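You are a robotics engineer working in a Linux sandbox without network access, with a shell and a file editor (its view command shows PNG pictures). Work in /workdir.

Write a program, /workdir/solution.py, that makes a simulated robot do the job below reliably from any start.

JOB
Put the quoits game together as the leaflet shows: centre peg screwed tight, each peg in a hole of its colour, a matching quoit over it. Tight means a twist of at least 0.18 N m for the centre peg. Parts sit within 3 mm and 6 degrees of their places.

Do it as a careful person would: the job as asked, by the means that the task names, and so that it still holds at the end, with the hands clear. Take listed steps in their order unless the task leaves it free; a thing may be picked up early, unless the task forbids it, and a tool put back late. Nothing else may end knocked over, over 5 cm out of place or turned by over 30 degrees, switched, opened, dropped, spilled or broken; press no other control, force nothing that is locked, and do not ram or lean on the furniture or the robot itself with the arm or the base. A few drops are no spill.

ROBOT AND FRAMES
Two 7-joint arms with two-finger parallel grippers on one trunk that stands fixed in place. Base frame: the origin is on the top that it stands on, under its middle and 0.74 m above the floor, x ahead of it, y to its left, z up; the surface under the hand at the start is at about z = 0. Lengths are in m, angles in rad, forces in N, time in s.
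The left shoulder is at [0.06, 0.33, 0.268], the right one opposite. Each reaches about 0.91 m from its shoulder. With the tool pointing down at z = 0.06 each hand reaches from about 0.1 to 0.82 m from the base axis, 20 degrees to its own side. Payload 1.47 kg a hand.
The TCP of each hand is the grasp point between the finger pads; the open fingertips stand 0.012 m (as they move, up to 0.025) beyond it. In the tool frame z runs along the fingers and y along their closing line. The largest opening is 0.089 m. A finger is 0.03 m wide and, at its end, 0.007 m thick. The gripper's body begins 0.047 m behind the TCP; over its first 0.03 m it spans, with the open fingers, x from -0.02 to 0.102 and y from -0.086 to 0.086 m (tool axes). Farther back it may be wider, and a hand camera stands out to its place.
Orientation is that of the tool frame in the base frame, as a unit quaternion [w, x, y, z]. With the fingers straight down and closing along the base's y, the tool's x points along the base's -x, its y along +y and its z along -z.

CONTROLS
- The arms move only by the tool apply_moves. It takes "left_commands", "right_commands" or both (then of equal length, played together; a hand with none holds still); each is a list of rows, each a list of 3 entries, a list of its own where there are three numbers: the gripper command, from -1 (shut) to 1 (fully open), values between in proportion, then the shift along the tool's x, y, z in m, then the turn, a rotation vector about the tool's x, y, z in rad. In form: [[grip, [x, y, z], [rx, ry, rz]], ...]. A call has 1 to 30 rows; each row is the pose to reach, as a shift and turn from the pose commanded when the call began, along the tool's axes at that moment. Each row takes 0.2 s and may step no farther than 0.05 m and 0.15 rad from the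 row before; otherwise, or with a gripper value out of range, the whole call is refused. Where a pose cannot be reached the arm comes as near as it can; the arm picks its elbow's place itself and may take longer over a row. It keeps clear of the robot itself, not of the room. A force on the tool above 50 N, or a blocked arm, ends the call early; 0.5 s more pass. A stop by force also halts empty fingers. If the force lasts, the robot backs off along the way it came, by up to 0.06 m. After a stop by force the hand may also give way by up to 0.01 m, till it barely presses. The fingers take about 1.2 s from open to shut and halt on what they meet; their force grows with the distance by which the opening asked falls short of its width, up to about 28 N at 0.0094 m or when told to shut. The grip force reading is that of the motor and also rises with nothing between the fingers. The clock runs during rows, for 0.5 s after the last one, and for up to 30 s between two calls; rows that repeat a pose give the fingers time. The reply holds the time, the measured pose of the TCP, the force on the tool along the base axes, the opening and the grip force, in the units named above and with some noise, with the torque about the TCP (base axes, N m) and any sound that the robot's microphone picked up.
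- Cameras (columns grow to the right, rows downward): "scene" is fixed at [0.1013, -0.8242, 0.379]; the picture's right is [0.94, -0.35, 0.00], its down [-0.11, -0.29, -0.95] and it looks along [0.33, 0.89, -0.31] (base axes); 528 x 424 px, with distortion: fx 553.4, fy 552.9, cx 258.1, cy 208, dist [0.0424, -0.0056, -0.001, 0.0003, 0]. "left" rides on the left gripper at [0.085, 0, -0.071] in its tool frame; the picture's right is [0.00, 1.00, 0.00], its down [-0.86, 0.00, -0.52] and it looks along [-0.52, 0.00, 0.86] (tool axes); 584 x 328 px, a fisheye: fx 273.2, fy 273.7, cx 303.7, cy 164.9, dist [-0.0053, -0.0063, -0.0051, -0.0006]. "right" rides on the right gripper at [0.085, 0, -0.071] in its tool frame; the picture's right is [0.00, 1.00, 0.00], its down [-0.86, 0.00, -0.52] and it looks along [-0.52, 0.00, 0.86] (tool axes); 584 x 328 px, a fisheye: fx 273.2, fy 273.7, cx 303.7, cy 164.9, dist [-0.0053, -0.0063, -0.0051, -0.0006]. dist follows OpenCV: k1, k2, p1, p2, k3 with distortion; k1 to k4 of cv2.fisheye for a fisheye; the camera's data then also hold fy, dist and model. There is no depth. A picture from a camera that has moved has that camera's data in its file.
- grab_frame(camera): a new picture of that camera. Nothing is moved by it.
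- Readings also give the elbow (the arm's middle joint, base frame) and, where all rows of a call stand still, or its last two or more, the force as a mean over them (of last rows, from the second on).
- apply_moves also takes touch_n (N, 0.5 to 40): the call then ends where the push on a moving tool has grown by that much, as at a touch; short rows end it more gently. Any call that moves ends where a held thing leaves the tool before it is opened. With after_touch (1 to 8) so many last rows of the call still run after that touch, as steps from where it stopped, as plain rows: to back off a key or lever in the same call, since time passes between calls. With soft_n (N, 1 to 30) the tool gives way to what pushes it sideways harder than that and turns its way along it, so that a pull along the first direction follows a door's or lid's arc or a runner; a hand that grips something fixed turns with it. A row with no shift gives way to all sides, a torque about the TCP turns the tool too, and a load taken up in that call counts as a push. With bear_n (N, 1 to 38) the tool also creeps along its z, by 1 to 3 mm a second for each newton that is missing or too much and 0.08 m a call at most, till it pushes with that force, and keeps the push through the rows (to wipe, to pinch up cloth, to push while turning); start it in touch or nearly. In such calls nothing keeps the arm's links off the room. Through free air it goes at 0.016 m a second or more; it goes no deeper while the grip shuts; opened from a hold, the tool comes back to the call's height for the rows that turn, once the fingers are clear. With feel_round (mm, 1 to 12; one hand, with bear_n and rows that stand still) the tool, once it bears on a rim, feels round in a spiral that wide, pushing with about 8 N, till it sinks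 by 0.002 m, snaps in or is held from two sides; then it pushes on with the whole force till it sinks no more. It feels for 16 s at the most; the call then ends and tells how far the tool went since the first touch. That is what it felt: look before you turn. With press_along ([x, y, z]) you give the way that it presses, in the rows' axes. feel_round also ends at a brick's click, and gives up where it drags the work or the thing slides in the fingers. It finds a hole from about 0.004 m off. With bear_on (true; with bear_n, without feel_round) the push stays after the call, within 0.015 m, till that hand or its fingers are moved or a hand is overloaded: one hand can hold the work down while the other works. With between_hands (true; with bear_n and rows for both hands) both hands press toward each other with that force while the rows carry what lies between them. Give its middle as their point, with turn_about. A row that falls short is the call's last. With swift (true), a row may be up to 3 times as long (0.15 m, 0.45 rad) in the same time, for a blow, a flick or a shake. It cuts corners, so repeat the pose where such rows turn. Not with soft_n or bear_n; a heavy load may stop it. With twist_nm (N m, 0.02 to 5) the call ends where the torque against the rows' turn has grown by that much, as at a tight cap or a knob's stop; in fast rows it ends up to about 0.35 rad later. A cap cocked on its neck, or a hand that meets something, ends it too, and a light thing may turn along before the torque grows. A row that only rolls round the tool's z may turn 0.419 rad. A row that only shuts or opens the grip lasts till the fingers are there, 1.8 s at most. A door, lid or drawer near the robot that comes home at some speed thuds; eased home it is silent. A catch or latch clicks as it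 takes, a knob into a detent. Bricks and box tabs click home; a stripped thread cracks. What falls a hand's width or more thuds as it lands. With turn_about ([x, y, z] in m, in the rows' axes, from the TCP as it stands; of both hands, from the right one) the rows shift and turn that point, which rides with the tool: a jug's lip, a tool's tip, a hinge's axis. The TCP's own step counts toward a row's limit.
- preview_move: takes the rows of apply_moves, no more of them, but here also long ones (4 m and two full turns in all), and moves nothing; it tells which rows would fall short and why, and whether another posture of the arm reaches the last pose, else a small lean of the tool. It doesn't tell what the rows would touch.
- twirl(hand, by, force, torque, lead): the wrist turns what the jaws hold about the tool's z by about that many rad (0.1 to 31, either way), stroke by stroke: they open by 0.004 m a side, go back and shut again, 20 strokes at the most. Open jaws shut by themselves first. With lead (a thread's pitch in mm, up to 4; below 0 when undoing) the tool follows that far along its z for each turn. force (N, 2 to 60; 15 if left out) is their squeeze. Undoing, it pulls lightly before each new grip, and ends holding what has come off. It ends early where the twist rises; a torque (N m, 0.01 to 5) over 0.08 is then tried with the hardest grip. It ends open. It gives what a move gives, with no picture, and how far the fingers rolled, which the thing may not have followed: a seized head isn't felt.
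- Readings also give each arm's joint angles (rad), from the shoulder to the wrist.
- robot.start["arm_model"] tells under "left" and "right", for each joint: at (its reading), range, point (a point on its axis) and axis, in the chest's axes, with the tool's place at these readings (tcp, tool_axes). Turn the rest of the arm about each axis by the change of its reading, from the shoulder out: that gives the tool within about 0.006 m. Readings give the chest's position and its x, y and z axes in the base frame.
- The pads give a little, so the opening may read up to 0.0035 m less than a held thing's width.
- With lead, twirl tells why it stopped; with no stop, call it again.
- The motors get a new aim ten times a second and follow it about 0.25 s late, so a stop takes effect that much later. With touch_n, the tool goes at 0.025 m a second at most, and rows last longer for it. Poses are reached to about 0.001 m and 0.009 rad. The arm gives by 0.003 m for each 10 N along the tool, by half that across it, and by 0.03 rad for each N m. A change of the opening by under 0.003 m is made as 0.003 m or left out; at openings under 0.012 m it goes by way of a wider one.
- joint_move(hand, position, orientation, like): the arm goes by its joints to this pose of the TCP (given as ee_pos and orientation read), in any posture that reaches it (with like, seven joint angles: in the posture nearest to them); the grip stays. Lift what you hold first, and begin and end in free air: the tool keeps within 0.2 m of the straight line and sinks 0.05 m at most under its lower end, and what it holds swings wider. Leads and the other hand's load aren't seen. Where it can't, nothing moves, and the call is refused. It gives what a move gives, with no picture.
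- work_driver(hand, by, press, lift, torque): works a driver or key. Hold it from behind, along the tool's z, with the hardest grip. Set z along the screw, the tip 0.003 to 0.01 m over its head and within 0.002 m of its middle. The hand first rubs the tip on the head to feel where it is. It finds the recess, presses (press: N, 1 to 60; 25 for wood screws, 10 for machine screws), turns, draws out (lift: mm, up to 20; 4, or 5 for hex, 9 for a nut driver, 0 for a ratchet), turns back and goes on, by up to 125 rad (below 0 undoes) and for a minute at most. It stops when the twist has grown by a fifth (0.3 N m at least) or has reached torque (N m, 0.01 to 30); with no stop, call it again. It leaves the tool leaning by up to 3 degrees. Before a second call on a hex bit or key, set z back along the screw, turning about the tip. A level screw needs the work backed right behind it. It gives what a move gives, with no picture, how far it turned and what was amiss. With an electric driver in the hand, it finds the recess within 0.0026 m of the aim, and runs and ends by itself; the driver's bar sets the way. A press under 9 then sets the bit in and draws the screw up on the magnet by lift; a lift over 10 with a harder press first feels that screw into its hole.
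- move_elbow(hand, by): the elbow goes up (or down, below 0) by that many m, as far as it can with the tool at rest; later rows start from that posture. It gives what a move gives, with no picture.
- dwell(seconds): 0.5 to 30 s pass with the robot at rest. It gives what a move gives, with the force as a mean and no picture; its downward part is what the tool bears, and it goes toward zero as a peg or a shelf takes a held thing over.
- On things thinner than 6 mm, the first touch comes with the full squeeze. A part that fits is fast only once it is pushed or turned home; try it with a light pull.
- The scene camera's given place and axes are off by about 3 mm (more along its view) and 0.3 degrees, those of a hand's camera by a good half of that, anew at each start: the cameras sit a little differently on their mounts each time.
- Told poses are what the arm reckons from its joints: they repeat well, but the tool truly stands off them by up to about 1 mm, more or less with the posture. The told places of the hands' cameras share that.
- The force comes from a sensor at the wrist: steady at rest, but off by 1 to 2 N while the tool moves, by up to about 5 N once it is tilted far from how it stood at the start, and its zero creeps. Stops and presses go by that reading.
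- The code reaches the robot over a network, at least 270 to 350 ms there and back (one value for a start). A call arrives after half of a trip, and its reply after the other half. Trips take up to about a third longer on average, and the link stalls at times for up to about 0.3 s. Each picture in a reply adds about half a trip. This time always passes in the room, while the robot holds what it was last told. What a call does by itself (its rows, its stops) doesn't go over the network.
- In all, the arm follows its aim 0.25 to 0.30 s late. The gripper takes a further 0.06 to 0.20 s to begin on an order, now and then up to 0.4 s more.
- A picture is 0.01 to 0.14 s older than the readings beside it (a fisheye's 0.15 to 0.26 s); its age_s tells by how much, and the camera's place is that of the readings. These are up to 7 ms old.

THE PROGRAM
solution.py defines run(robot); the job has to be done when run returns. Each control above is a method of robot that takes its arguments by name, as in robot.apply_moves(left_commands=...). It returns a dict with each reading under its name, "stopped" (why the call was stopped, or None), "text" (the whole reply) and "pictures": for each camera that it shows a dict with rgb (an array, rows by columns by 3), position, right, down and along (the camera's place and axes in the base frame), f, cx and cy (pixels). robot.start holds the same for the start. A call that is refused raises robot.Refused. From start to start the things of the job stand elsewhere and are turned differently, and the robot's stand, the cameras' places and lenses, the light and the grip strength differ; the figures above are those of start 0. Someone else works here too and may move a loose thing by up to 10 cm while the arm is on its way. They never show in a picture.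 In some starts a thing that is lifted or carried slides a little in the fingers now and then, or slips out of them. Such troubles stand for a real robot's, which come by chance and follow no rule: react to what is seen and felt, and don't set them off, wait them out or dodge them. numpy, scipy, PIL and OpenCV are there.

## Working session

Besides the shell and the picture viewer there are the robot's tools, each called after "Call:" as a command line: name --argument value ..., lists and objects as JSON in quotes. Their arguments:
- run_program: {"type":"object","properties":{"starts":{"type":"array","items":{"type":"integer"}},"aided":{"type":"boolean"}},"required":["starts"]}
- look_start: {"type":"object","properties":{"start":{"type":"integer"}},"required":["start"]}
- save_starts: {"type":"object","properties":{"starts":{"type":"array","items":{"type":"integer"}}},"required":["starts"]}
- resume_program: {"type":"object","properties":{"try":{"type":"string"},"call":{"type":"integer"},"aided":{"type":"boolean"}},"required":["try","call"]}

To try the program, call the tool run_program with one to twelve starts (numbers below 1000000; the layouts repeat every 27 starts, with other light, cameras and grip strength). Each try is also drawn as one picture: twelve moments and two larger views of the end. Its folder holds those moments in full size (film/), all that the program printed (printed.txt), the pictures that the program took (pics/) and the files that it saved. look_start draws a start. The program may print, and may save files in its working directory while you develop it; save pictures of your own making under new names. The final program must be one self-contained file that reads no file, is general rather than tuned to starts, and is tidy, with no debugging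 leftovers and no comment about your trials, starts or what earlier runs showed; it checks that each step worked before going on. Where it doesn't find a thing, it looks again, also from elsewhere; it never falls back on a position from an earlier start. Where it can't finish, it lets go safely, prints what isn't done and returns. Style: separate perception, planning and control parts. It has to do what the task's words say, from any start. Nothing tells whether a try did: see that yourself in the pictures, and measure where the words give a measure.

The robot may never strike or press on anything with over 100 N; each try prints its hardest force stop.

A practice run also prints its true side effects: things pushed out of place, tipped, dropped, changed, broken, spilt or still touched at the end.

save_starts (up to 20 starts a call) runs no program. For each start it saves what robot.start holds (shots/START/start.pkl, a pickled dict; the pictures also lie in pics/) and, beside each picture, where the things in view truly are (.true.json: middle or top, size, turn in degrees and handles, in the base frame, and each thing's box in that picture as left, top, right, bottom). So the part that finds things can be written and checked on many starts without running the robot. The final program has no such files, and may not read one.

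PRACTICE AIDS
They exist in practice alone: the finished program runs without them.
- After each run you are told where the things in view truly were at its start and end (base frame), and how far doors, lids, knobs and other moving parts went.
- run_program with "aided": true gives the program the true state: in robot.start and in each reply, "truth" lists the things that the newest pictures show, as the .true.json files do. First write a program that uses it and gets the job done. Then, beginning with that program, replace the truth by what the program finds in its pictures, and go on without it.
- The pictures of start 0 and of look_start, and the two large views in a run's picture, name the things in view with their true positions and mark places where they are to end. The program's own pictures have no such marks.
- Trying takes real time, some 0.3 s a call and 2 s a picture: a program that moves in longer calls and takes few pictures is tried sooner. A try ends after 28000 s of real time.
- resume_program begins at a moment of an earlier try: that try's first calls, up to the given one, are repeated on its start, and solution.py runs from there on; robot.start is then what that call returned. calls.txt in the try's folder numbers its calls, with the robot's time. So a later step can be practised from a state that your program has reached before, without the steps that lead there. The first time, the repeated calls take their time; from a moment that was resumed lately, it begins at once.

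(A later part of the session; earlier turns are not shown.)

```bash
cd /workdir; cat > tmp/mont.py <<'EOF'
import cv2,numpy as np,sys,glob
def mont(ims,cols,out,scale=1.0,labels=None):
    ims=[cv2.resize(i,None,fx=scale,fy=scale,interpolation=cv2.INTER_CUBIC if scale>1 else cv2.INTER_AREA) for i in ims]
    h=max(i.shape[0] for i in ims); w=max(i.shape[1] for i in ims)
    rows=(len(ims)+cols-1)//cols
    can=np.zeros((rows*h,cols*w,3),np.uint8)
    for k,i in enumerate(ims):
        y,x=k//cols*h,k%cols*w
        can[y:y+i.shape[0],x:x+i.shape[1]]=i
        cv2.putText(can,str(labels[k] if labels else k),(x+3,y+16),0,0.55,(0,255,255),1)
    cv2.imwrite(out,can)
if __name__=='__main__':
    fs=sys.argv[4:]
    mont([cv2.imread(f) for f in fs],int(sys.argv[2]),sys.argv[1],float(sys.argv[3]),[f.split('/')[-1][:-4] for f in fs])
EOF
python3 -c "
import pickle,sys;sys.path.insert(0,'tmp')
from mont import *
log=pickle.load(open('runs/004_start0/log.pkl','rb'))
ids=[0,1,2,3,4,7,8,9,15,16,17,18]
mont([log[i][2]['rgb'][...,::-1].copy() for i in ids],3,'tmp/a.jpg',1.0,ids)
ids=[6,11,12,13]
mont([log[i][2]['rgb'][...,::-1].copy() for i in ids],2,'tmp/b.jpg',1.4,ids)
print([(i,l[0]) for i,l in enumerate(log)])
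"
```

```text
[(0, 'right'), (1, 'right'), (2, 'right'), (3, 'right'), (4, 'right'), (5, 'right'), (6, 'scene'), (7, 'right'), (8, 'right'), (9, 'right'), (10, 'right'), (11, 'scene'), (12, 'scene'), (13, 'scene'), (14, 'left'), (15, 'left'), (16, 'left'), (17, 'left'), (18, 'left'), (19, 'left'), (20, 'left'), (21, 'right')]
```

View /workdir/tmp/a.jpg

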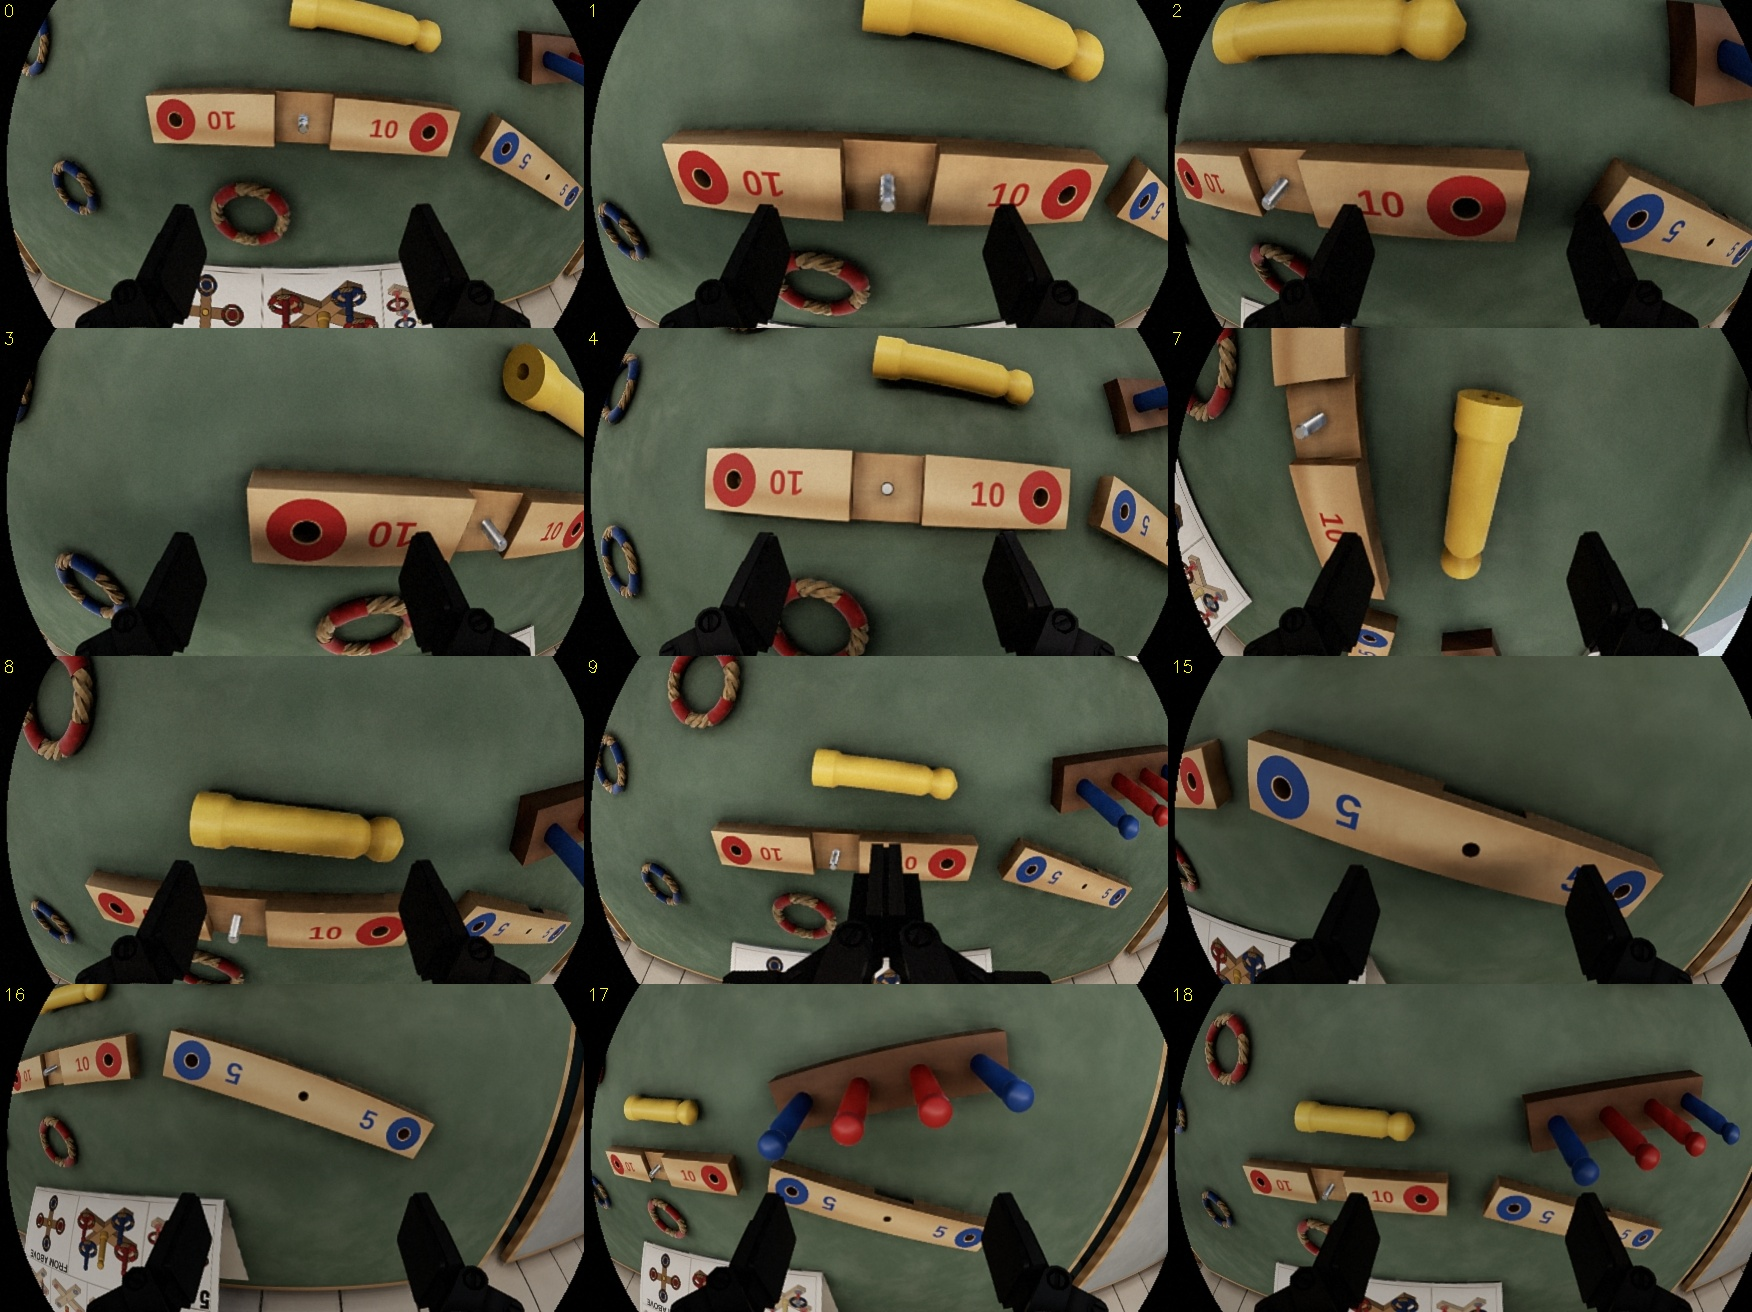

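View /workdir/tmp/b.jpg

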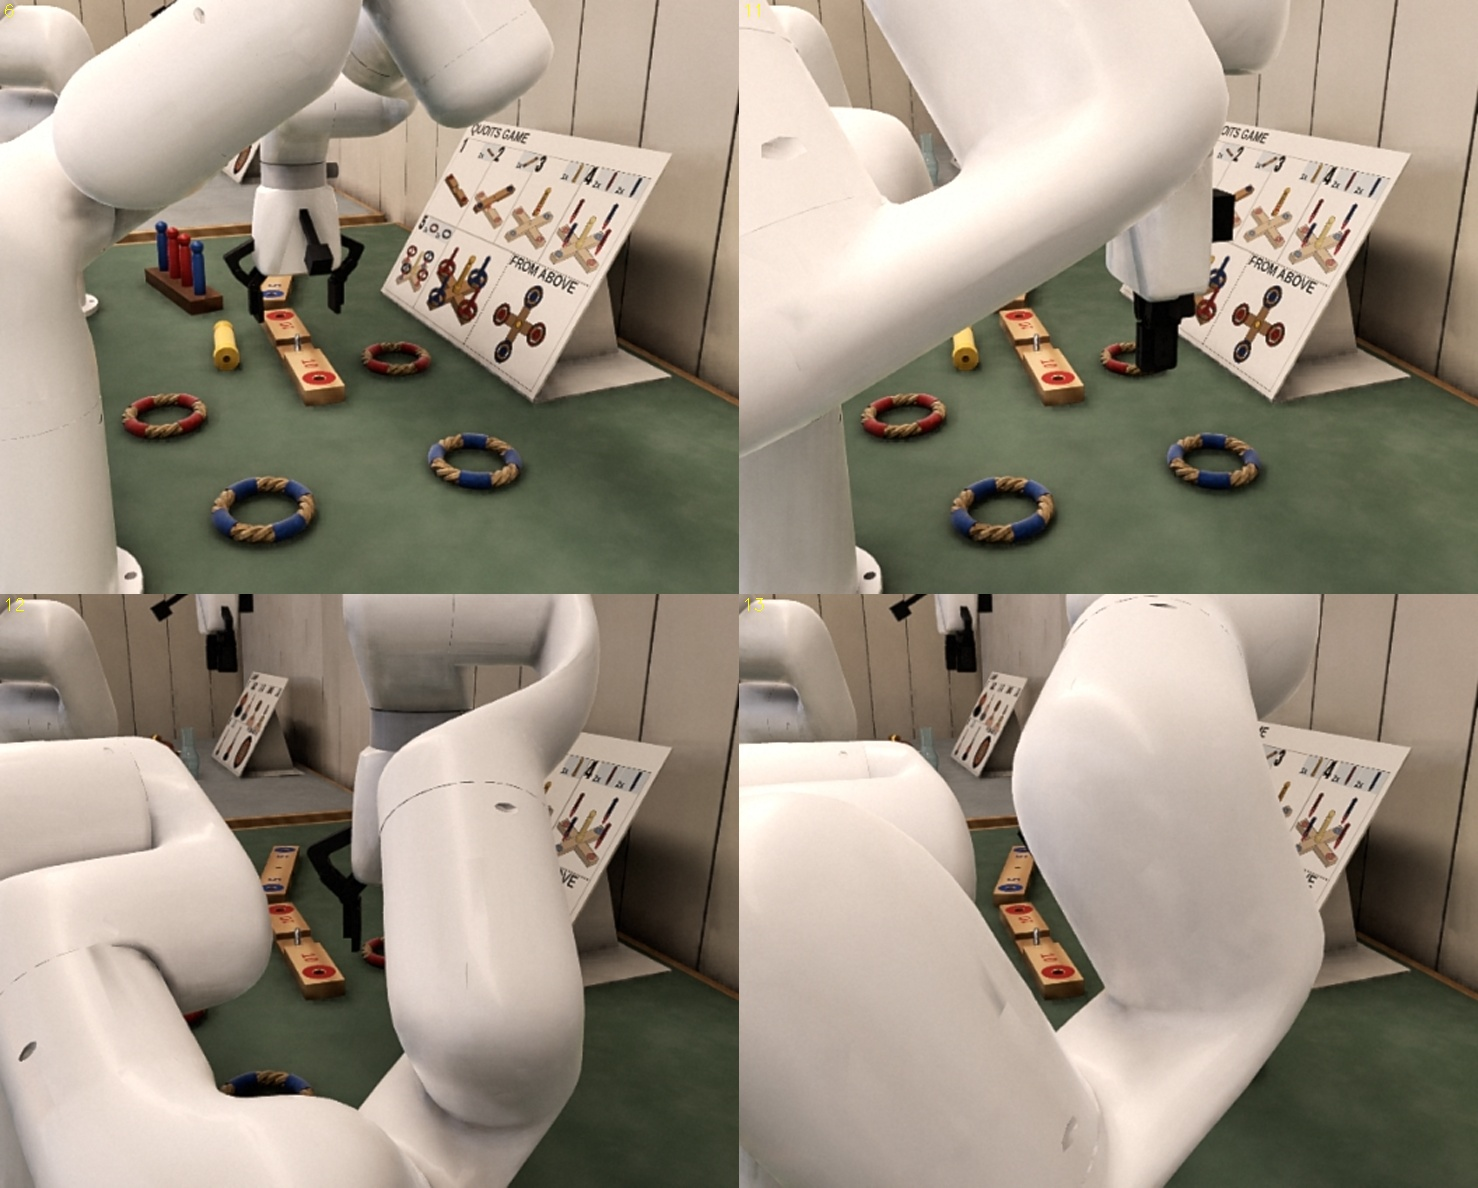

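```bash
cd /workdir; cat > tmp/camlib.py <<'EOF'
import numpy as np, cv2
class Cam:
    def __init__(s,pic):
        s.rgb=pic['rgb']; s.p=np.array(pic['position'],float)
        M=np.array([pic['right'],pic['down'],pic['along']],float).T
        u,_,vt=np.linalg.svd(M); s.R=u@vt
        s.fx=pic['f']; s.fy=pic.get('fy',pic['f']); s.cx=pic['cx']; s.cy=pic['cy']; s.d=np.array(pic['dist'],float); s.fish=pic['model']=='fisheye'
    def project(s,P):
        c=(np.asarray(P,float)-s.p)@s.R
        x,y,z=c[...,0],c[...,1],c[...,2]
        if s.fish:
            r=np.hypot(x,y)+1e-12; th=np.arctan2(r,z); t2=th*th; k=s.d
            m=th*(1+t2*(k[0]+t2*(k[1]+t2*(k[2]+t2*k[3]))))/r
            u,v=x*m,y*m
        else:
            x=x/z;y=y/z;r2=x*x+y*y;k1,k2,p1,p2,k3=s.d
            m=1+r2*(k1+r2*(k2+r2*k3))
            u=x*m+2*p1*x*y+p2*(r2+2*x*x); v=y*m+p1*(r2+2*y*y)+2*p2*x*y
        return np.stack([s.fx*u+s.cx,s.fy*v+s.cy],-1)
    def rays(s,uv):
        uv=np.asarray(uv,float); u=(uv[...,0]-s.cx)/s.fx; v=(uv[...,1]-s.cy)/s.fy
        if s.fish:
            td=np.hypot(u,v)+1e-12; th=td.copy(); k=s.d
            for _ in range(8):
                t2=th*th; th=td/(1+t2*(k[0]+t2*(k[1]+t2*(k[2]+t2*k[3]))))
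            d=np.stack([np.sin(th)*u/td,np.sin(th)*v/td,np.cos(th)],-1)
        else:
            x,y=u.copy(),v.copy();k1,k2,p1,p2,k3=s.d
            for _ in range(8):
                r2=x*x+y*y;m=1+r2*(k1+r2*(k2+r2*k3))
                x,y=(u-2*p1*x*y-p2*(r2+2*x*x))/m,(v-p1*(r2+2*y*y)-2*p2*x*y)/m
            d=np.stack([x,y,np.ones_like(x)],-1); d/=np.linalg.norm(d,axis=-1,keepdims=True)
        return d@s.R.T
    def ground(s,uv,z):
        d=s.rays(uv); return s.p+d*((z-s.p[2])/d[...,2])[...,None]
    def ortho(s,o,a,b,ra,rb,res):
        A=np.arange(ra[0],ra[1],res);B=np.arange(rb[0],rb[1],res)
        P=np.array(o)+A[None,:,None]*np.array(a)+B[:,None,None]*np.array(b)
        uv=s.project(P).astype(np.float32)
        return cv2.remap(s.rgb,uv[...,0],uv[...,1],cv2.INTER_CUBIC)
def grid(im,ra,rb,res,step=0.01):
    im=im.copy(); ov=im.copy()
    for a in np.arange(np.ceil(ra[0]/step)*step,ra[1],step):
        x=int(round((a-ra[0])/res)); cv2.line(ov,(x,0),(x,im.shape[0]),(255,255,255),1); cv2.putText(im,f'{a*1000:.0f}',(x-10,10),0,0.35,(255,255,0),1)
    for b in np.arange(np.ceil(rb[0]/step)*step,rb[1],step):
        y=int(round((b-rb[0])/res)); cv2.line(ov,(0,y),(im.shape[1],y),(255,255,255),1); cv2.putText(im,f'{b*1000:.0f}',(0,y+4),0,0.35,(255,255,0),1)
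    return cv2.addWeighted(im,0.75,ov,0.25,0)
EOF
python3 -c "
import pickle,sys;sys.path.insert(0,'tmp')
from camlib import *
log=pickle.load(open('runs/004_start0/log.pkl','rb'))
out=[]
def add(i,o,yaw,rb=(-0.03,0.03),vert=False):
    c=Cam(log[i][2]); y=np.radians(yaw); a=[np.cos(y),np.sin(y),0]; b=[np.sin(y),-np.cos(y),0] if not vert else [0,0,-1]
    ra=(-0.15,0.15); out.append(grid(c.ortho(o,a,b,ra,rb,0.0002),ra,rb,0.0002))
add(4,[0.346,0.04,0.02],87)
add(1,[0.346,0.04,0.02],87)
add(15,[0.403,0.347,0.02],69)
add(8,[0.265,0.09,0.014],81)
add(9,[0.265,0.09,0.014],81)
cv2.imwrite('tmp/a.jpg',np.vstack(out)[...,::-1])
"
```

```text
(no output)
```

View /workdir/tmp/a.jpg

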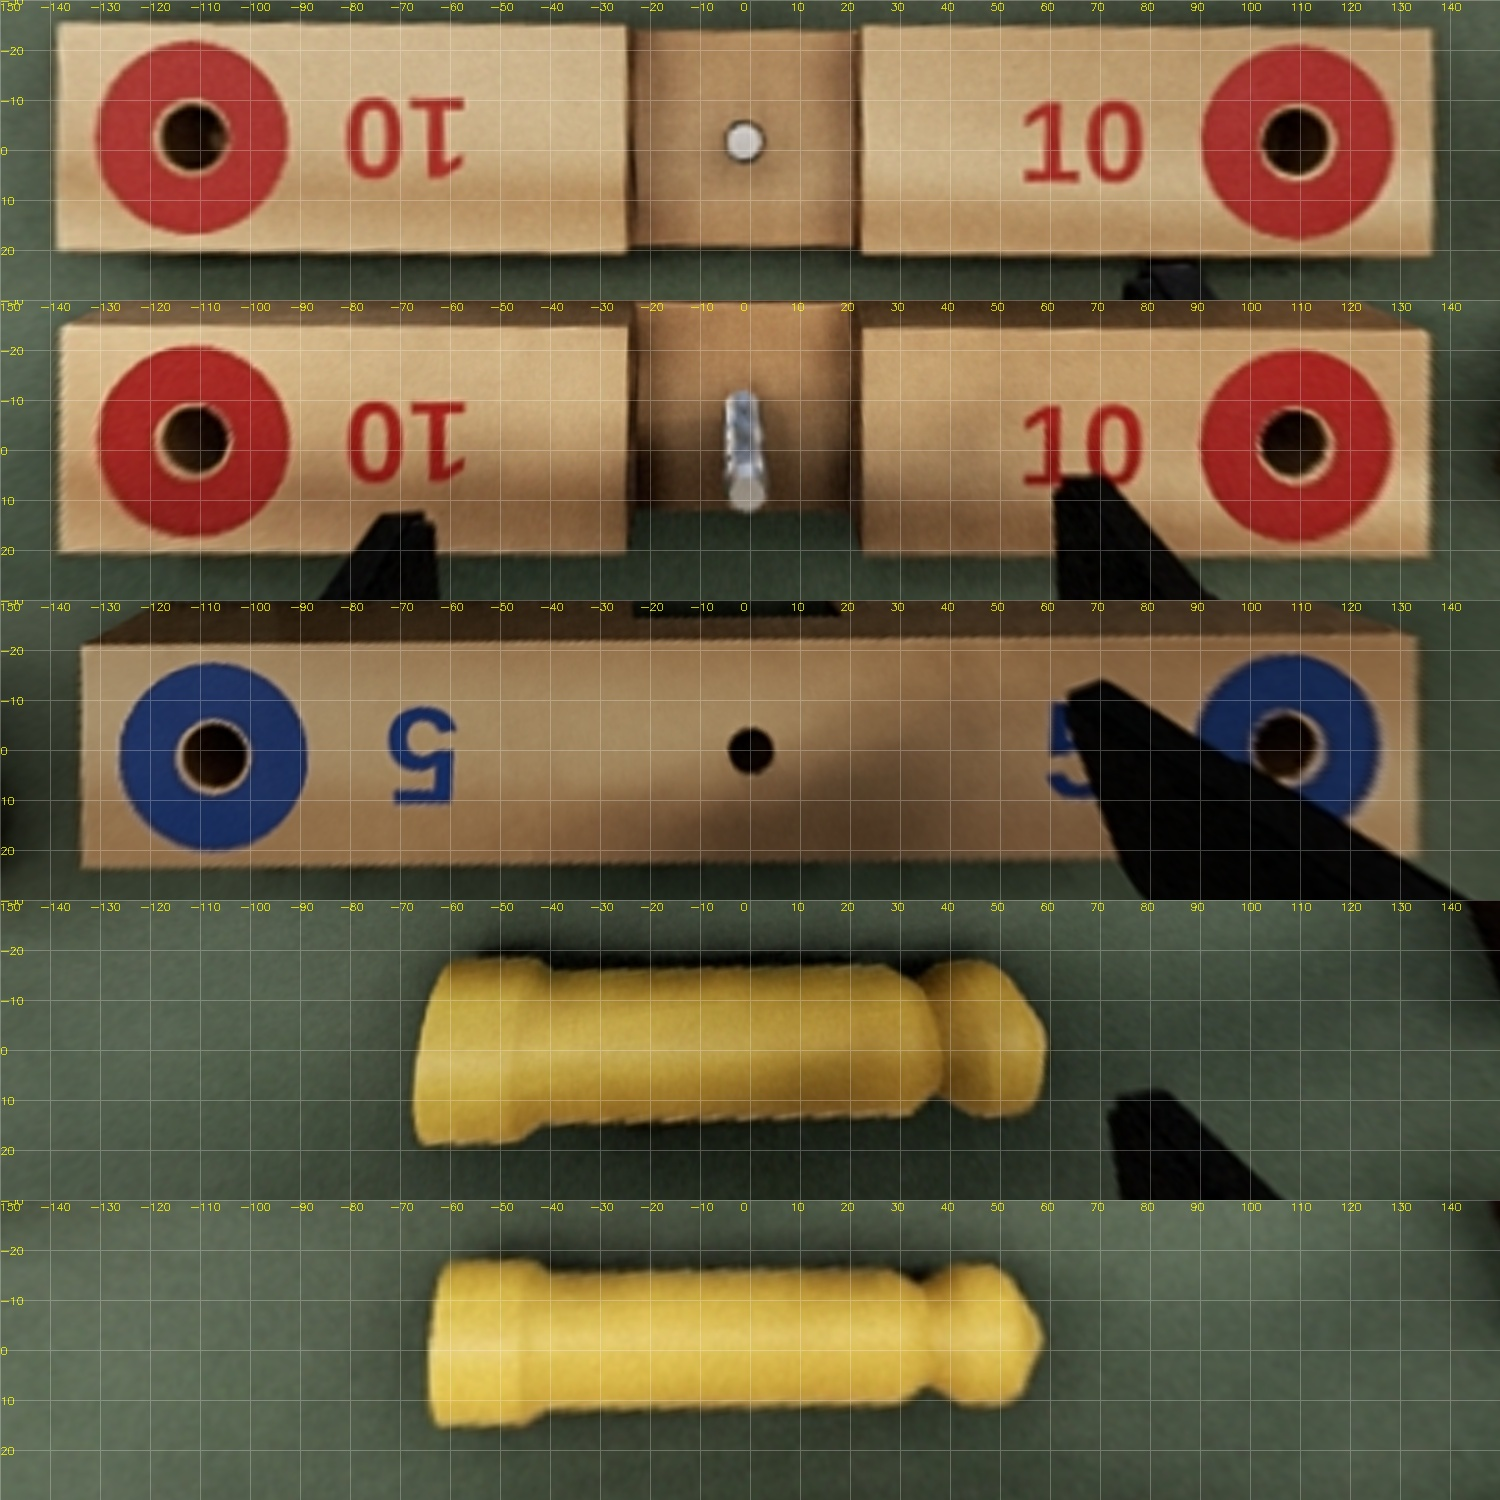

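```bash
cd /workdir; cat > tmp/k0.py <<'EOF'
import pickle,numpy as np
from scipy.spatial.transform import Rotation as Rot
np.set_printoptions(precision=4,suppress=True,linewidth=150)
def chain(m,q):
    R=np.eye(3);t=np.zeros(3);P=[];A=[]
    for i in range(7):
        a=np.array(m['axis'][i]);a/=np.linalg.norm(a);p=np.array(m['point'][i])
        P.append(R@p+t);A.append(R@a)
        r=Rot.from_rotvec(a*(q[i]-m['at'][i])).as_matrix()
        t=R@(p-r@p)+t;R=R@r
    return np.array(P),np.array(A),R@np.array(m['tcp'])+t,R@np.array(m['tool_axes']).T
for s in (0,11):
  st=pickle.load(open(f'shots/{s}/start.pkl','rb'))
  for h in ('left','right'):
    P,A,p,R=chain(st['arm_model'][h],np.zeros(7))
    if s==0: print(h);print(np.hstack([P,A]));print(p);print(R)
    else: print(p)
st=pickle.load(open('shots/0/start.pkl','rb'))
for c,s,pic in pickle.load(open('runs/004_start0/log.pkl','rb'))[::2]:
    if c=='scene':continue
    P,A,p,R=chain(st['arm_model'][c],s[c+'_joint angles'])
    q=s[c+'_orientation'];Rm=Rot.from_quat(q[1:]+q[:1]).as_matrix()
    Rc=np.array([pic['right'],pic['down'],pic['along']]).T
    print(c,(p+[0,0,.268]-s[c+'_ee_pos'])*1000,Rot.from_matrix(Rm.T@R).as_rotvec(),'cam',Rm.T@(pic['position']-np.array(s[c+'_ee_pos'])),Rm.T@Rc[:,2])
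EOF
python3 tmp/k0.py
python3 - <<'EOF'
import pickle,sys,json;sys.path.insert(0,'/workdir/tmp')
from camlib import *
from mont import mont
ims=[]
ids=[0,2,3,5,8,11,13,15,16,20,24,26]
for s in ids:
    st=pickle.load(open(f'/workdir/shots/{s}/start.pkl','rb'))
    acc=None
    for c in ['scene','left','right']:
        cam=Cam(st['pictures'][c])
        ra=(-1.1,1.1);rb=(-1.3,0.6);res=0.005
        A=np.arange(*ra,res);B=np.arange(*rb,res)
        P=np.stack([-B[:,None]+0*A[None],-A[None]+0*B[:,None],0*A[None]+0*B[:,None]],-1)
        uv=cam.project(P).astype(np.float32); cc=(P-cam.p)@cam.R
        ok=cc[...,2]/np.linalg.norm(cc,axis=-1)>0.45
        im=cv2.remap(cam.rgb,uv[...,0],uv[...,1],cv2.INTER_LINEAR)*ok[...,None]
        if acc is None: acc=im
        else:
            g=(acc[...,1]>acc[...,0].astype(int)+5)&(acc[...,1]>acc[...,2].astype(int)+3)
            m=(~g)&(im.sum(-1)>90); acc[m]=im[m]
    acc=np.ascontiguousarray(acc[...,::-1]).astype(np.uint8)
    for x,y in [(0,0),(0.06,0.33),(0.06,-0.33)]: cv2.circle(acc,(int((-y+1.1)/res),int((-x+1.3)/res)),12,(255,0,255),1)
    ims.append(acc)
mont(ims,4,'/workdir/tmp/a.jpg',1.0,ids)
EOF
```

```text
left
[[ 0.06    0.33    0.      0.      0.     -1.    ]
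 [ 0.06    0.33    0.     -0.0001  1.      0.    ]
 [ 0.06    0.33    0.293   0.     -0.     -1.    ]
 [ 0.1125  0.33    0.293  -0.0001  1.      0.    ]
 [ 0.0349  0.33    0.6354 -0.      0.0001 -1.    ]
 [ 0.0349  0.33    0.6354 -0.0001  1.      0.0001]
 [-0.0412  0.3299  0.7325  0.0001  0.0001 -1.    ]]
[-0.0412  0.3298  0.8823]
[[-1.      0.0002 -0.0001]
 [-0.0002 -1.     -0.0001]
 [-0.0001 -0.0001  1.    ]]
right
[[ 0.06   -0.33    0.      0.      0.      1.    ]
 [ 0.06   -0.33    0.      0.0001  1.      0.    ]
 [ 0.06   -0.33    0.293   0.      0.      1.    ]
 [ 0.1125 -0.33    0.293   0.0001  1.     -0.    ]
 [ 0.0351 -0.3301  0.6355 -0.0001 -0.      1.    ]
 [ 0.0351 -0.3301  0.6355  0.0001  1.      0.0001]
 [-0.0409 -0.3301  0.7324  0.     -0.      1.    ]]
[-0.0409 -0.3301  0.8822]
[[-1.     -0.0002  0.    ]
 [ 0.0002 -1.     -0.    ]
 [ 0.     -0.      1.    ]]
[-0.041   0.3299  0.8824]
[-0.0409 -0.3301  0.8823]
right [ 0.4708 -0.6331  0.0896] [-0.0001  0.0003  0.0034] cam [ 0.0844 -0.0004 -0.0715] [-0.5169 -0.0004  0.856 ]
right [-0.2708  0.4868  0.8267] [-0.0002 -0.0002  0.0006] cam [ 0.0847  0.     -0.0714] [-0.5172 -0.0008  0.8558]
right [ 0.6446 -0.647  -0.3617] [ 0.0005 -0.0007  0.0004] cam [ 0.0851 -0.0005 -0.0715] [-0.5177  0.0001  0.8556]
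right [0.5096 0.351  0.3123] [-0.001   0.0005 -0.0004] cam [ 0.0846 -0.0003 -0.0714] [-0.5165  0.0003  0.8563]
right [-0.1113 -0.0426 -0.2586] [ 0.0021 -0.0001 -0.0005] cam [ 0.0848 -0.0002 -0.0713] [-0.5182 -0.0015  0.8553]
left [ 0.0659  0.0186 -0.1055] [ 0.0001 -0.      0.0005] cam [ 0.085   0.0003 -0.071 ] [-0.5179 -0.0004  0.8555]
left [ 0.0218 -0.3873 -0.0657] [ 0.0005 -0.0001 -0.0001] cam [ 0.0847  0.     -0.071 ] [-0.5179 -0.0009  0.8554]
left [ 0.2348  0.0617 -0.2663] [-0.0006 -0.0011 -0.0015] cam [ 0.085   0.0002 -0.0709] [-0.5183 -0.0006  0.8553]
left [0.3588 0.1278 0.2023] [-0.0016 -0.0028 -0.0005] cam [ 0.0852  0.0002 -0.071 ] [-0.5181  0.0002  0.8553]
```

View /workdir/tmp/a.jpg

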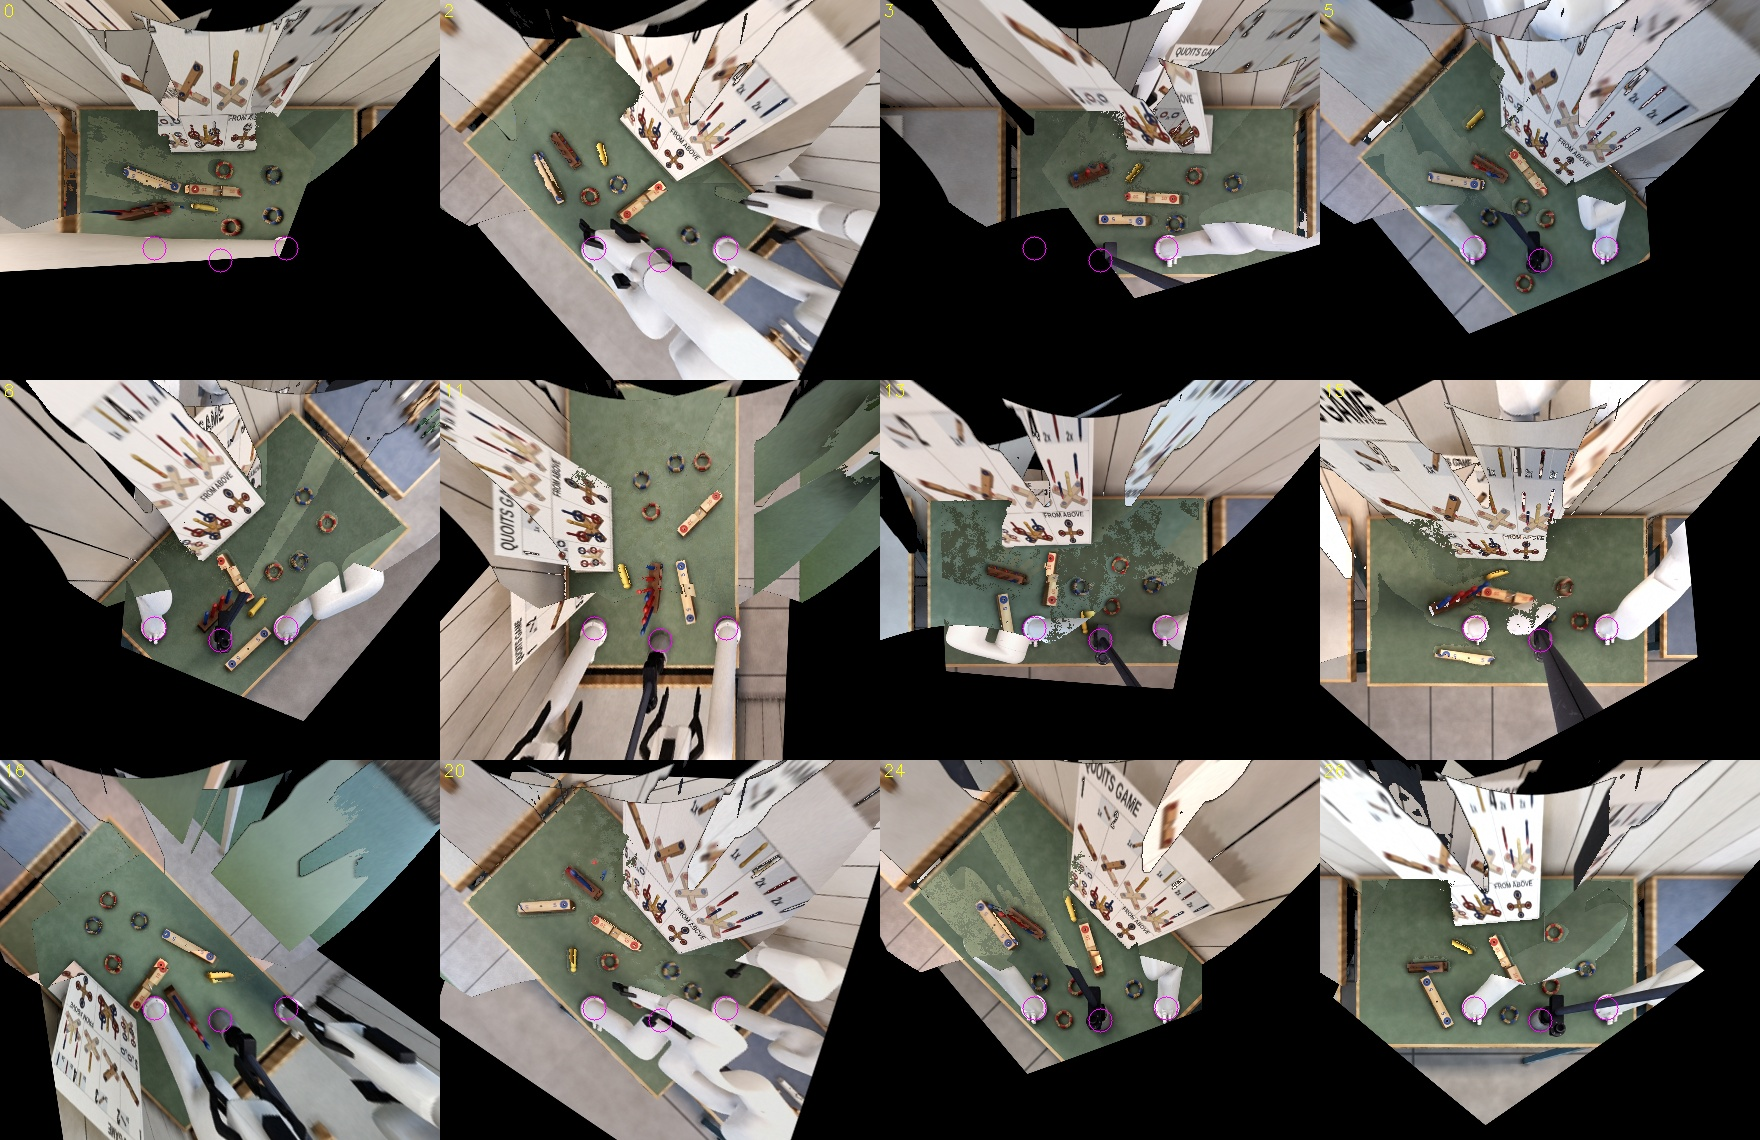

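```bash
cd /workdir; mkdir -p src
cat > tmp/kin.py <<'EOF'
import numpy as np
from scipy.spatial.transform import Rotation as Rot
def quat(R):
    x,y,z,w=Rot.from_matrix(R).as_quat(); return [float(w),float(x),float(y),float(z)]
def mat(q): return Rot.from_quat([q[1],q[2],q[3],q[0]]).as_matrix()
def down(yaw,pitch=0.0,roll=0.0):
    return Rot.from_euler('z',yaw).as_matrix()@np.diag([1.,-1,-1])@Rot.from_euler('y',pitch).as_matrix()@Rot.from_euler('x',roll).as_matrix()
def skew(a): return np.array([[0,-a[2],a[1]],[a[2],0,-a[0]],[-a[1],a[0],0]])
class Arm:
    def __init__(s,start,h):
        m=start['arm_model'][h]; off=np.array([0,0,0.268])
        s.lim=np.array(m['range'])
        R=np.eye(3);t=np.zeros(3);P=[];A=[]
        for i in range(7):
            a=np.array(m['axis'][i]);a/=np.linalg.norm(a);p=np.array(m['point'][i])+off
            P.append(R@p+t);A.append(R@a)
            r=Rot.from_rotvec(-a*m['at'][i]).as_matrix()
            t=R@(p-r@p)+t;R=R@r
        s.P=np.array(P);s.A=np.array(A);s.p0=R@(np.array(m['tcp'])+off)+t;s.R0=Rot.from_matrix(R@np.array(m['tool_axes']).T).as_matrix()
        s.K=np.array([skew(a) for a in s.A]);s.K2=s.K@s.K
    def frames(s,q):
        q=np.atleast_2d(q);n=len(q)
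        r=np.eye(3)+np.sin(q)[...,None,None]*s.K+(1-np.cos(q))[...,None,None]*s.K2
        tt=s.P-np.einsum('njab,jb->nja',r,s.P)
        Rs=np.empty((n,7,3,3));ts=np.empty((n,7,3))
        R=r[:,0];t=tt[:,0];Rs[:,0]=R;ts[:,0]=t
        for j in range(1,7):
            t=t+np.einsum('nab,nb->na',R,tt[:,j]);R=R@r[:,j];Rs[:,j]=R;ts[:,j]=t
        return Rs,ts
    def fk(s,q):
        Rs,ts=s.frames(q); return Rs[:,6]@s.p0+ts[:,6],Rs[:,6]@s.R0
    def ik(s,p,R,q,it=100):
        q=np.array(np.atleast_2d(q),float)
        for _ in range(it):
            Rs,ts=s.frames(q);pe=Rs[:,6]@s.p0+ts[:,6];Re=Rs[:,6]@s.R0
            e=np.hstack([p-pe,0.3*Rot.from_matrix(R@Re.transpose(0,2,1)).as_rotvec()])
            A=np.einsum('njab,jb->nja',Rs,s.A);P=np.einsum('njab,jb->nja',Rs,s.P)+ts
            J=np.concatenate([np.cross(A,pe[:,None]-P),0.3*A],2)
            dq=(J@np.linalg.solve(J.transpose(0,2,1)@J+1e-4*np.eye(6),e[...,None]))[...,0]
            dq*=np.minimum(1,0.3/(np.abs(dq).max(1,keepdims=True)+1e-9))
            q=np.clip(q+dq,s.lim[:,0]+0.05,s.lim[:,1]-0.05)
        return q,np.linalg.norm(e,axis=1)
EOF
cat > tmp/exp.py <<'EOF'
import pickle
def run(robot):
    st=dict(robot.start); log=[]
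    arms={h:Arm(robot.start,h) for h in ('left','right')}
    def jq(h,q):
        p,R=arms[h].fk(q)
        t=st['time_s']
        try:
            r=robot.joint_move(hand=h,position=list(map(float,p[0])),orientation=quat(R[0]),like=list(map(float,q))); st.update(r)
            print(h,np.round(q,2),'dq',np.round(np.array(r[h+'_joint angles'])-q,3),'dp',np.round((r[h+'_ee_pos']-p[0])*1000,1),r['stopped'],round(r['time_s']-t,1),[k for k in r if 'left' not in k and 'right' not in k and 'chest' not in k][3:])
        except robot.Refused as e: print(h,np.round(q,2),'REFUSED',e)
    def jm(h,p,R):
        sg=1 if h=='right' else -1
        b=np.arctan2(p[1]+0.33*sg,p[0]-0.06)
        q,e=arms[h].ik(np.array(p),R,[sg*b,0.2,0,1.8,0,1.0,0])
        if e[0]>1e-3: print('ik fail',p,e)
        else: jq(h,q[0])
    def grip(h,g): st.update(robot.apply_moves(**{h+'_commands':[[g,[0,0,0],[0,0,0]]]*8}))
    def pic(c): log.append((c,{k:v for k,v in st.items() if k!='pictures'},robot.grab_frame(camera=c)['pictures'][c]))
    jm('right',[0.42,-0.1,0.33],down(np.pi))
    jm('right',[0.42,-0.1,0.33],down(0.6))
    jm('right',[0.42,-0.3,0.25],down(np.pi/2,0.9))
    pic('right')
    jm('left',[0.42,0.2,0.25],down(0.0))
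    jm('left',[0.42,-0.05,0.15],down(0.0))
    jm('right',[0.42,-0.25,0.2],down(-np.pi/2,-1.0))
    pic('right');pic('scene')
    grip('left',-0.55)
    pic('right')
    jm('left',[0.42,-0.05,0.15],down(-np.pi/2))
    pic('right');pic('scene')
    grip('left',1)
    pic('right')
    jm('left',[0.42,-0.05,0.15],down(np.pi/2*0.6))
    pic('right');pic('scene')
    jm('left',[0.42,0.3,0.3],down(0))
    jm('right',[0.3,-0.15,0.3],down(-0.5,-0.6))
    pic('right')
    jm('right',[0.3,-0.15,0.45],down(-0.5,-1.3))
    pic('right')
    jm('left',[0.2,0.1,0.2],down(0.4,-0.1))
    pic('left')
    jm('left',[0.3,0.33,0.3],down(0))
    jq('left',np.array([-1.5,0,0,1.5,0,1.6,0]))
    jq('left',np.array([-2.9,0,0,1.5,0,1.6,0]))
    jq('left',np.array([-2.9,0,0.5,1.5,0.5,1.6,1]))
    jq('left',np.array([0,0,0,1.5,0,1.6,0]))
    jq('left',np.array([0,0,0,2.0,2.9,-1.1,0]))
    pickle.dump(log,open('log.pkl','wb'))
EOF
cat tmp/kin.py tmp/exp.py > solution.py
```

```text
(no output)
```

Call:
run_program --starts '[0]'

```text
start 0: the program ran to its end; ended at 73 s after 32 calls; force stops 0; side effects: none; picture: runs/005_start0/film.png
truly, at the start (base frame, m): lower bar middle [0.346, 0.04, 0.016], turned -93.0 degrees; upper bar middle [0.403, 0.347, 0.01], turned 69.0 degrees; blue peg middle [0.232, 0.422, 0.055], turned -77.0 degrees; blue quoit middle [0.226, -0.275, 0.007], turned -162.0 degrees; red peg middle [0.243, 0.373, 0.055], turned -77.0 degrees; red quoit middle [0.17, -0.075, 0.007], turned -144.0 degrees; red peg middle [0.254, 0.325, 0.055], turned -77.0 degrees; red quoit middle [0.455, -0.017, 0.007], turned -57.0 degrees; blue peg middle [0.265, 0.276, 0.055], turned -77.0 degrees; blue quoit middle [0.428, -0.267, 0.007], turned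 -28.0 degrees; centre peg middle [0.265, 0.09, 0.014], turned 81.0 degrees; leaflet middle [0.643, 0.04, 0.133], turned -89.0 degrees; peg holder middle [0.248, 0.349, 0.011], turned -77.0 degrees
truly, at the end (base frame, m): lower bar middle [0.346, 0.04, 0.016], turned -93.0 degrees; upper bar middle [0.403, 0.347, 0.01], turned 69.0 degrees; blue peg middle [0.232, 0.422, 0.055], turned -77.0 degrees; blue quoit middle [0.226, -0.275, 0.007], turned -162.0 degrees; red peg middle [0.243, 0.373, 0.055], turned -77.0 degrees; red quoit middle [0.17, -0.075, 0.007], turned -144.0 degrees; red peg middle [0.254, 0.325, 0.055], turned -77.0 degrees; red quoit middle [0.455, -0.017, 0.007], turned -57.0 degrees; blue peg middle [0.265, 0.276, 0.055], turned -77.0 degrees; blue quoit middle [0.428, -0.267, 0.007], turned -28.0 degrees; centre peg middle [0.265, 0.09, 0.014], turned 81.0 degrees; peg holder middle [0.248, 0.349, 0.011], turned -77.0 degrees
 dp [ 0.3  0.4 -0. ] None 2.5 ['pictures']
right [ 0.57 -0.18  0.    1.94  0.    1.38 -0.03] dq [-0.087  0.002  0.078 -0.002  0.014  0.004 -0.013] dp [-0.2 -0.  -0.5] None 4.7 ['pictures']
right [ 0.02 -0.19 -0.41  2.34  0.75  1.44 -2.22] dq [ 0.006 -0.    -0.006 -0.001 -0.003 -0.001  0.002] dp [-0.  -0.4 -0.2] None 3.6 ['pictures']
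left [ 0.36 -0.31 -0.01  2.29 -0.    1.16  0.35] dq [-0.02   0.004  0.021 -0.003  0.005  0.003 -0.001] dp [ 0.2 -0.8 -0.1] None 4.0 ['pictures']
left [ 0.88  0.26 -0.07  1.95  0.02  0.94  0.8 ] dq [-0.026  0.004  0.028 -0.007 -0.007  0.006  0.007] dp [-0.2 -1.   0. ] None 2.0 ['pictures']
right [-0.08 -0.1  -0.22  2.45  0.94  1.36  0.77] dq [ 0.021 -0.003 -0.02   0.001 -0.004 -0.004  0.003] dp [ 0.3 -0.3  0.4] None 4.4 ['pictures']
left [ 0.75  0.26  0.07  1.95 -0.02  0.94 -0.74] dq [-0.022  0.002  0.026 -0.001 -0.01  -0.     0.006] dp [ 0.   0.2 -0.7] None 3.4 ['pictures']
left [ 0.96  0.26 -0.16  1.95  0.05  0.94  1.72] dq [-0.012 -0.     0.01   0.001  0.001  0.001  0.   ] dp [-0.   0.3 -0.4] None 4.4 ['pictures']
left [ 0.09 -0.4  -0.    2.23 -0.    1.32  0.08] dq [-0.006 -0.001  0.005  0.001  0.001 -0.001  0.   ] dp [-0.1  0.4 -0. ] None 4.1 ['pictures']
right [ 0.49 -0.32 -0.17  2.19  0.38  1.68  0.8 ] dq [-0.001 -0.004 -0.002  0.003 -0.    -0.004 -0.001] dp [ 0.3 -0.3 -0.1] None 1.8 ['pictures']
right [ 0.29  0.02 -0.24  1.76  0.86  2.42  0.87] dq [ 0.105 -0.001 -0.108  0.003  0.001 -0.001 -0.003] dp [ 0.2  0.3 -0.7] None 2.5 ['pictures']
left [ 0.95 -0.68 -0.    2.71  0.11  1.14  1.3 ] dq [-0.036 -0.003  0.035  0.001  0.024  0.    -0.022] dp [-0.3 -0.4 -0.1] None 3.0 ['pictures']
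left [-0.   -0.84 -0.    2.51 -0.    1.48 -0.  ] dq [ 0.     0.004 -0.002 -0.004  0.     0.003  0.002] dp [-0.1  0.5  0.4] None 3.1 ['pictures']
left [-1.5  0.   0.   1.5  0.   1.6  0. ] dq [ 0.051 -0.002 -0.051  0.001  0.     0.     0.   ] dp [ 0.7 -0.6 -0.4] None 3.6 ['pictures']
left [-2.9  0.   0.   1.5  0.   1.6  0. ] dq [ 0.872 -0.003 -0.867  0.003 -0.005 -0.001  0.005] dp [ 0.4  0.1 -0. ] None 3.4 ['pictures']
left [-2.9  0.   0.5  1.5  0.5  1.6  1. ] dq [ 1.170e+00  2.000e-03 -1.172e+00 -3.000e-03 -1.000e-03  4.000e-03
 -3.000e-03] dp [ 0.1 -0.4 -0.5] None 3.4 ['pictures']
left [0.  0.  0.  1.5 0.  1.6 0. ] dq [-0.159 -0.002  0.157  0.001  0.    -0.001  0.   ] dp [-0.1  0.8  0.1] None 4.0 ['pictures']
left [ 0.   0.   0.   2.   2.9 -1.1  0. ] dq [ 0.094 -0.003 -0.099  0.004  0.001  0.004 -0.003] dp [-0.1  1.4 -0.3] None 5.6 ['pictures']
```

```bash
cd /workdir; head -3 runs/005_start0/printed.txt; python3 -c "
import pickle,sys;sys.path.insert(0,'tmp')
from mont import *
log=pickle.load(open('runs/005_start0/log.pkl','rb'))
ids=[i for i,l in enumerate(log) if l[0]!='scene']
mont([log[i][2]['rgb'][::-1,::-1,::-1].copy() for i in ids],3,'tmp/a.jpg',1.0,ids)
ids=[i for i,l in enumerate(log) if l[0]=='scene']
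mont([log[i][2]['rgb'][...,::-1].copy() for i in ids],3,'tmp/b.jpg',1.1,ids)
"
```

```text
right [ 0.53 -0.18  0.04  1.94  0.01  1.38 -2.58] dq [-0.028 -0.001  0.026  0.     0.003 -0.003 -0.006] dp [ 0.3  0.4 -0. ] None 2.5 ['pictures']
right [ 0.57 -0.18  0.    1.94  0.    1.38 -0.03] dq [-0.087  0.002  0.078 -0.002  0.014  0.004 -0.013] dp [-0.2 -0.  -0.5] None 4.7 ['pictures']
right [ 0.02 -0.19 -0.41  2.34  0.75  1.44 -2.22] dq [ 0.006 -0.    -0.006 -0.001 -0.003 -0.001  0.002] dp [-0.  -0.4 -0.2] None 3.6 ['pictures']
```

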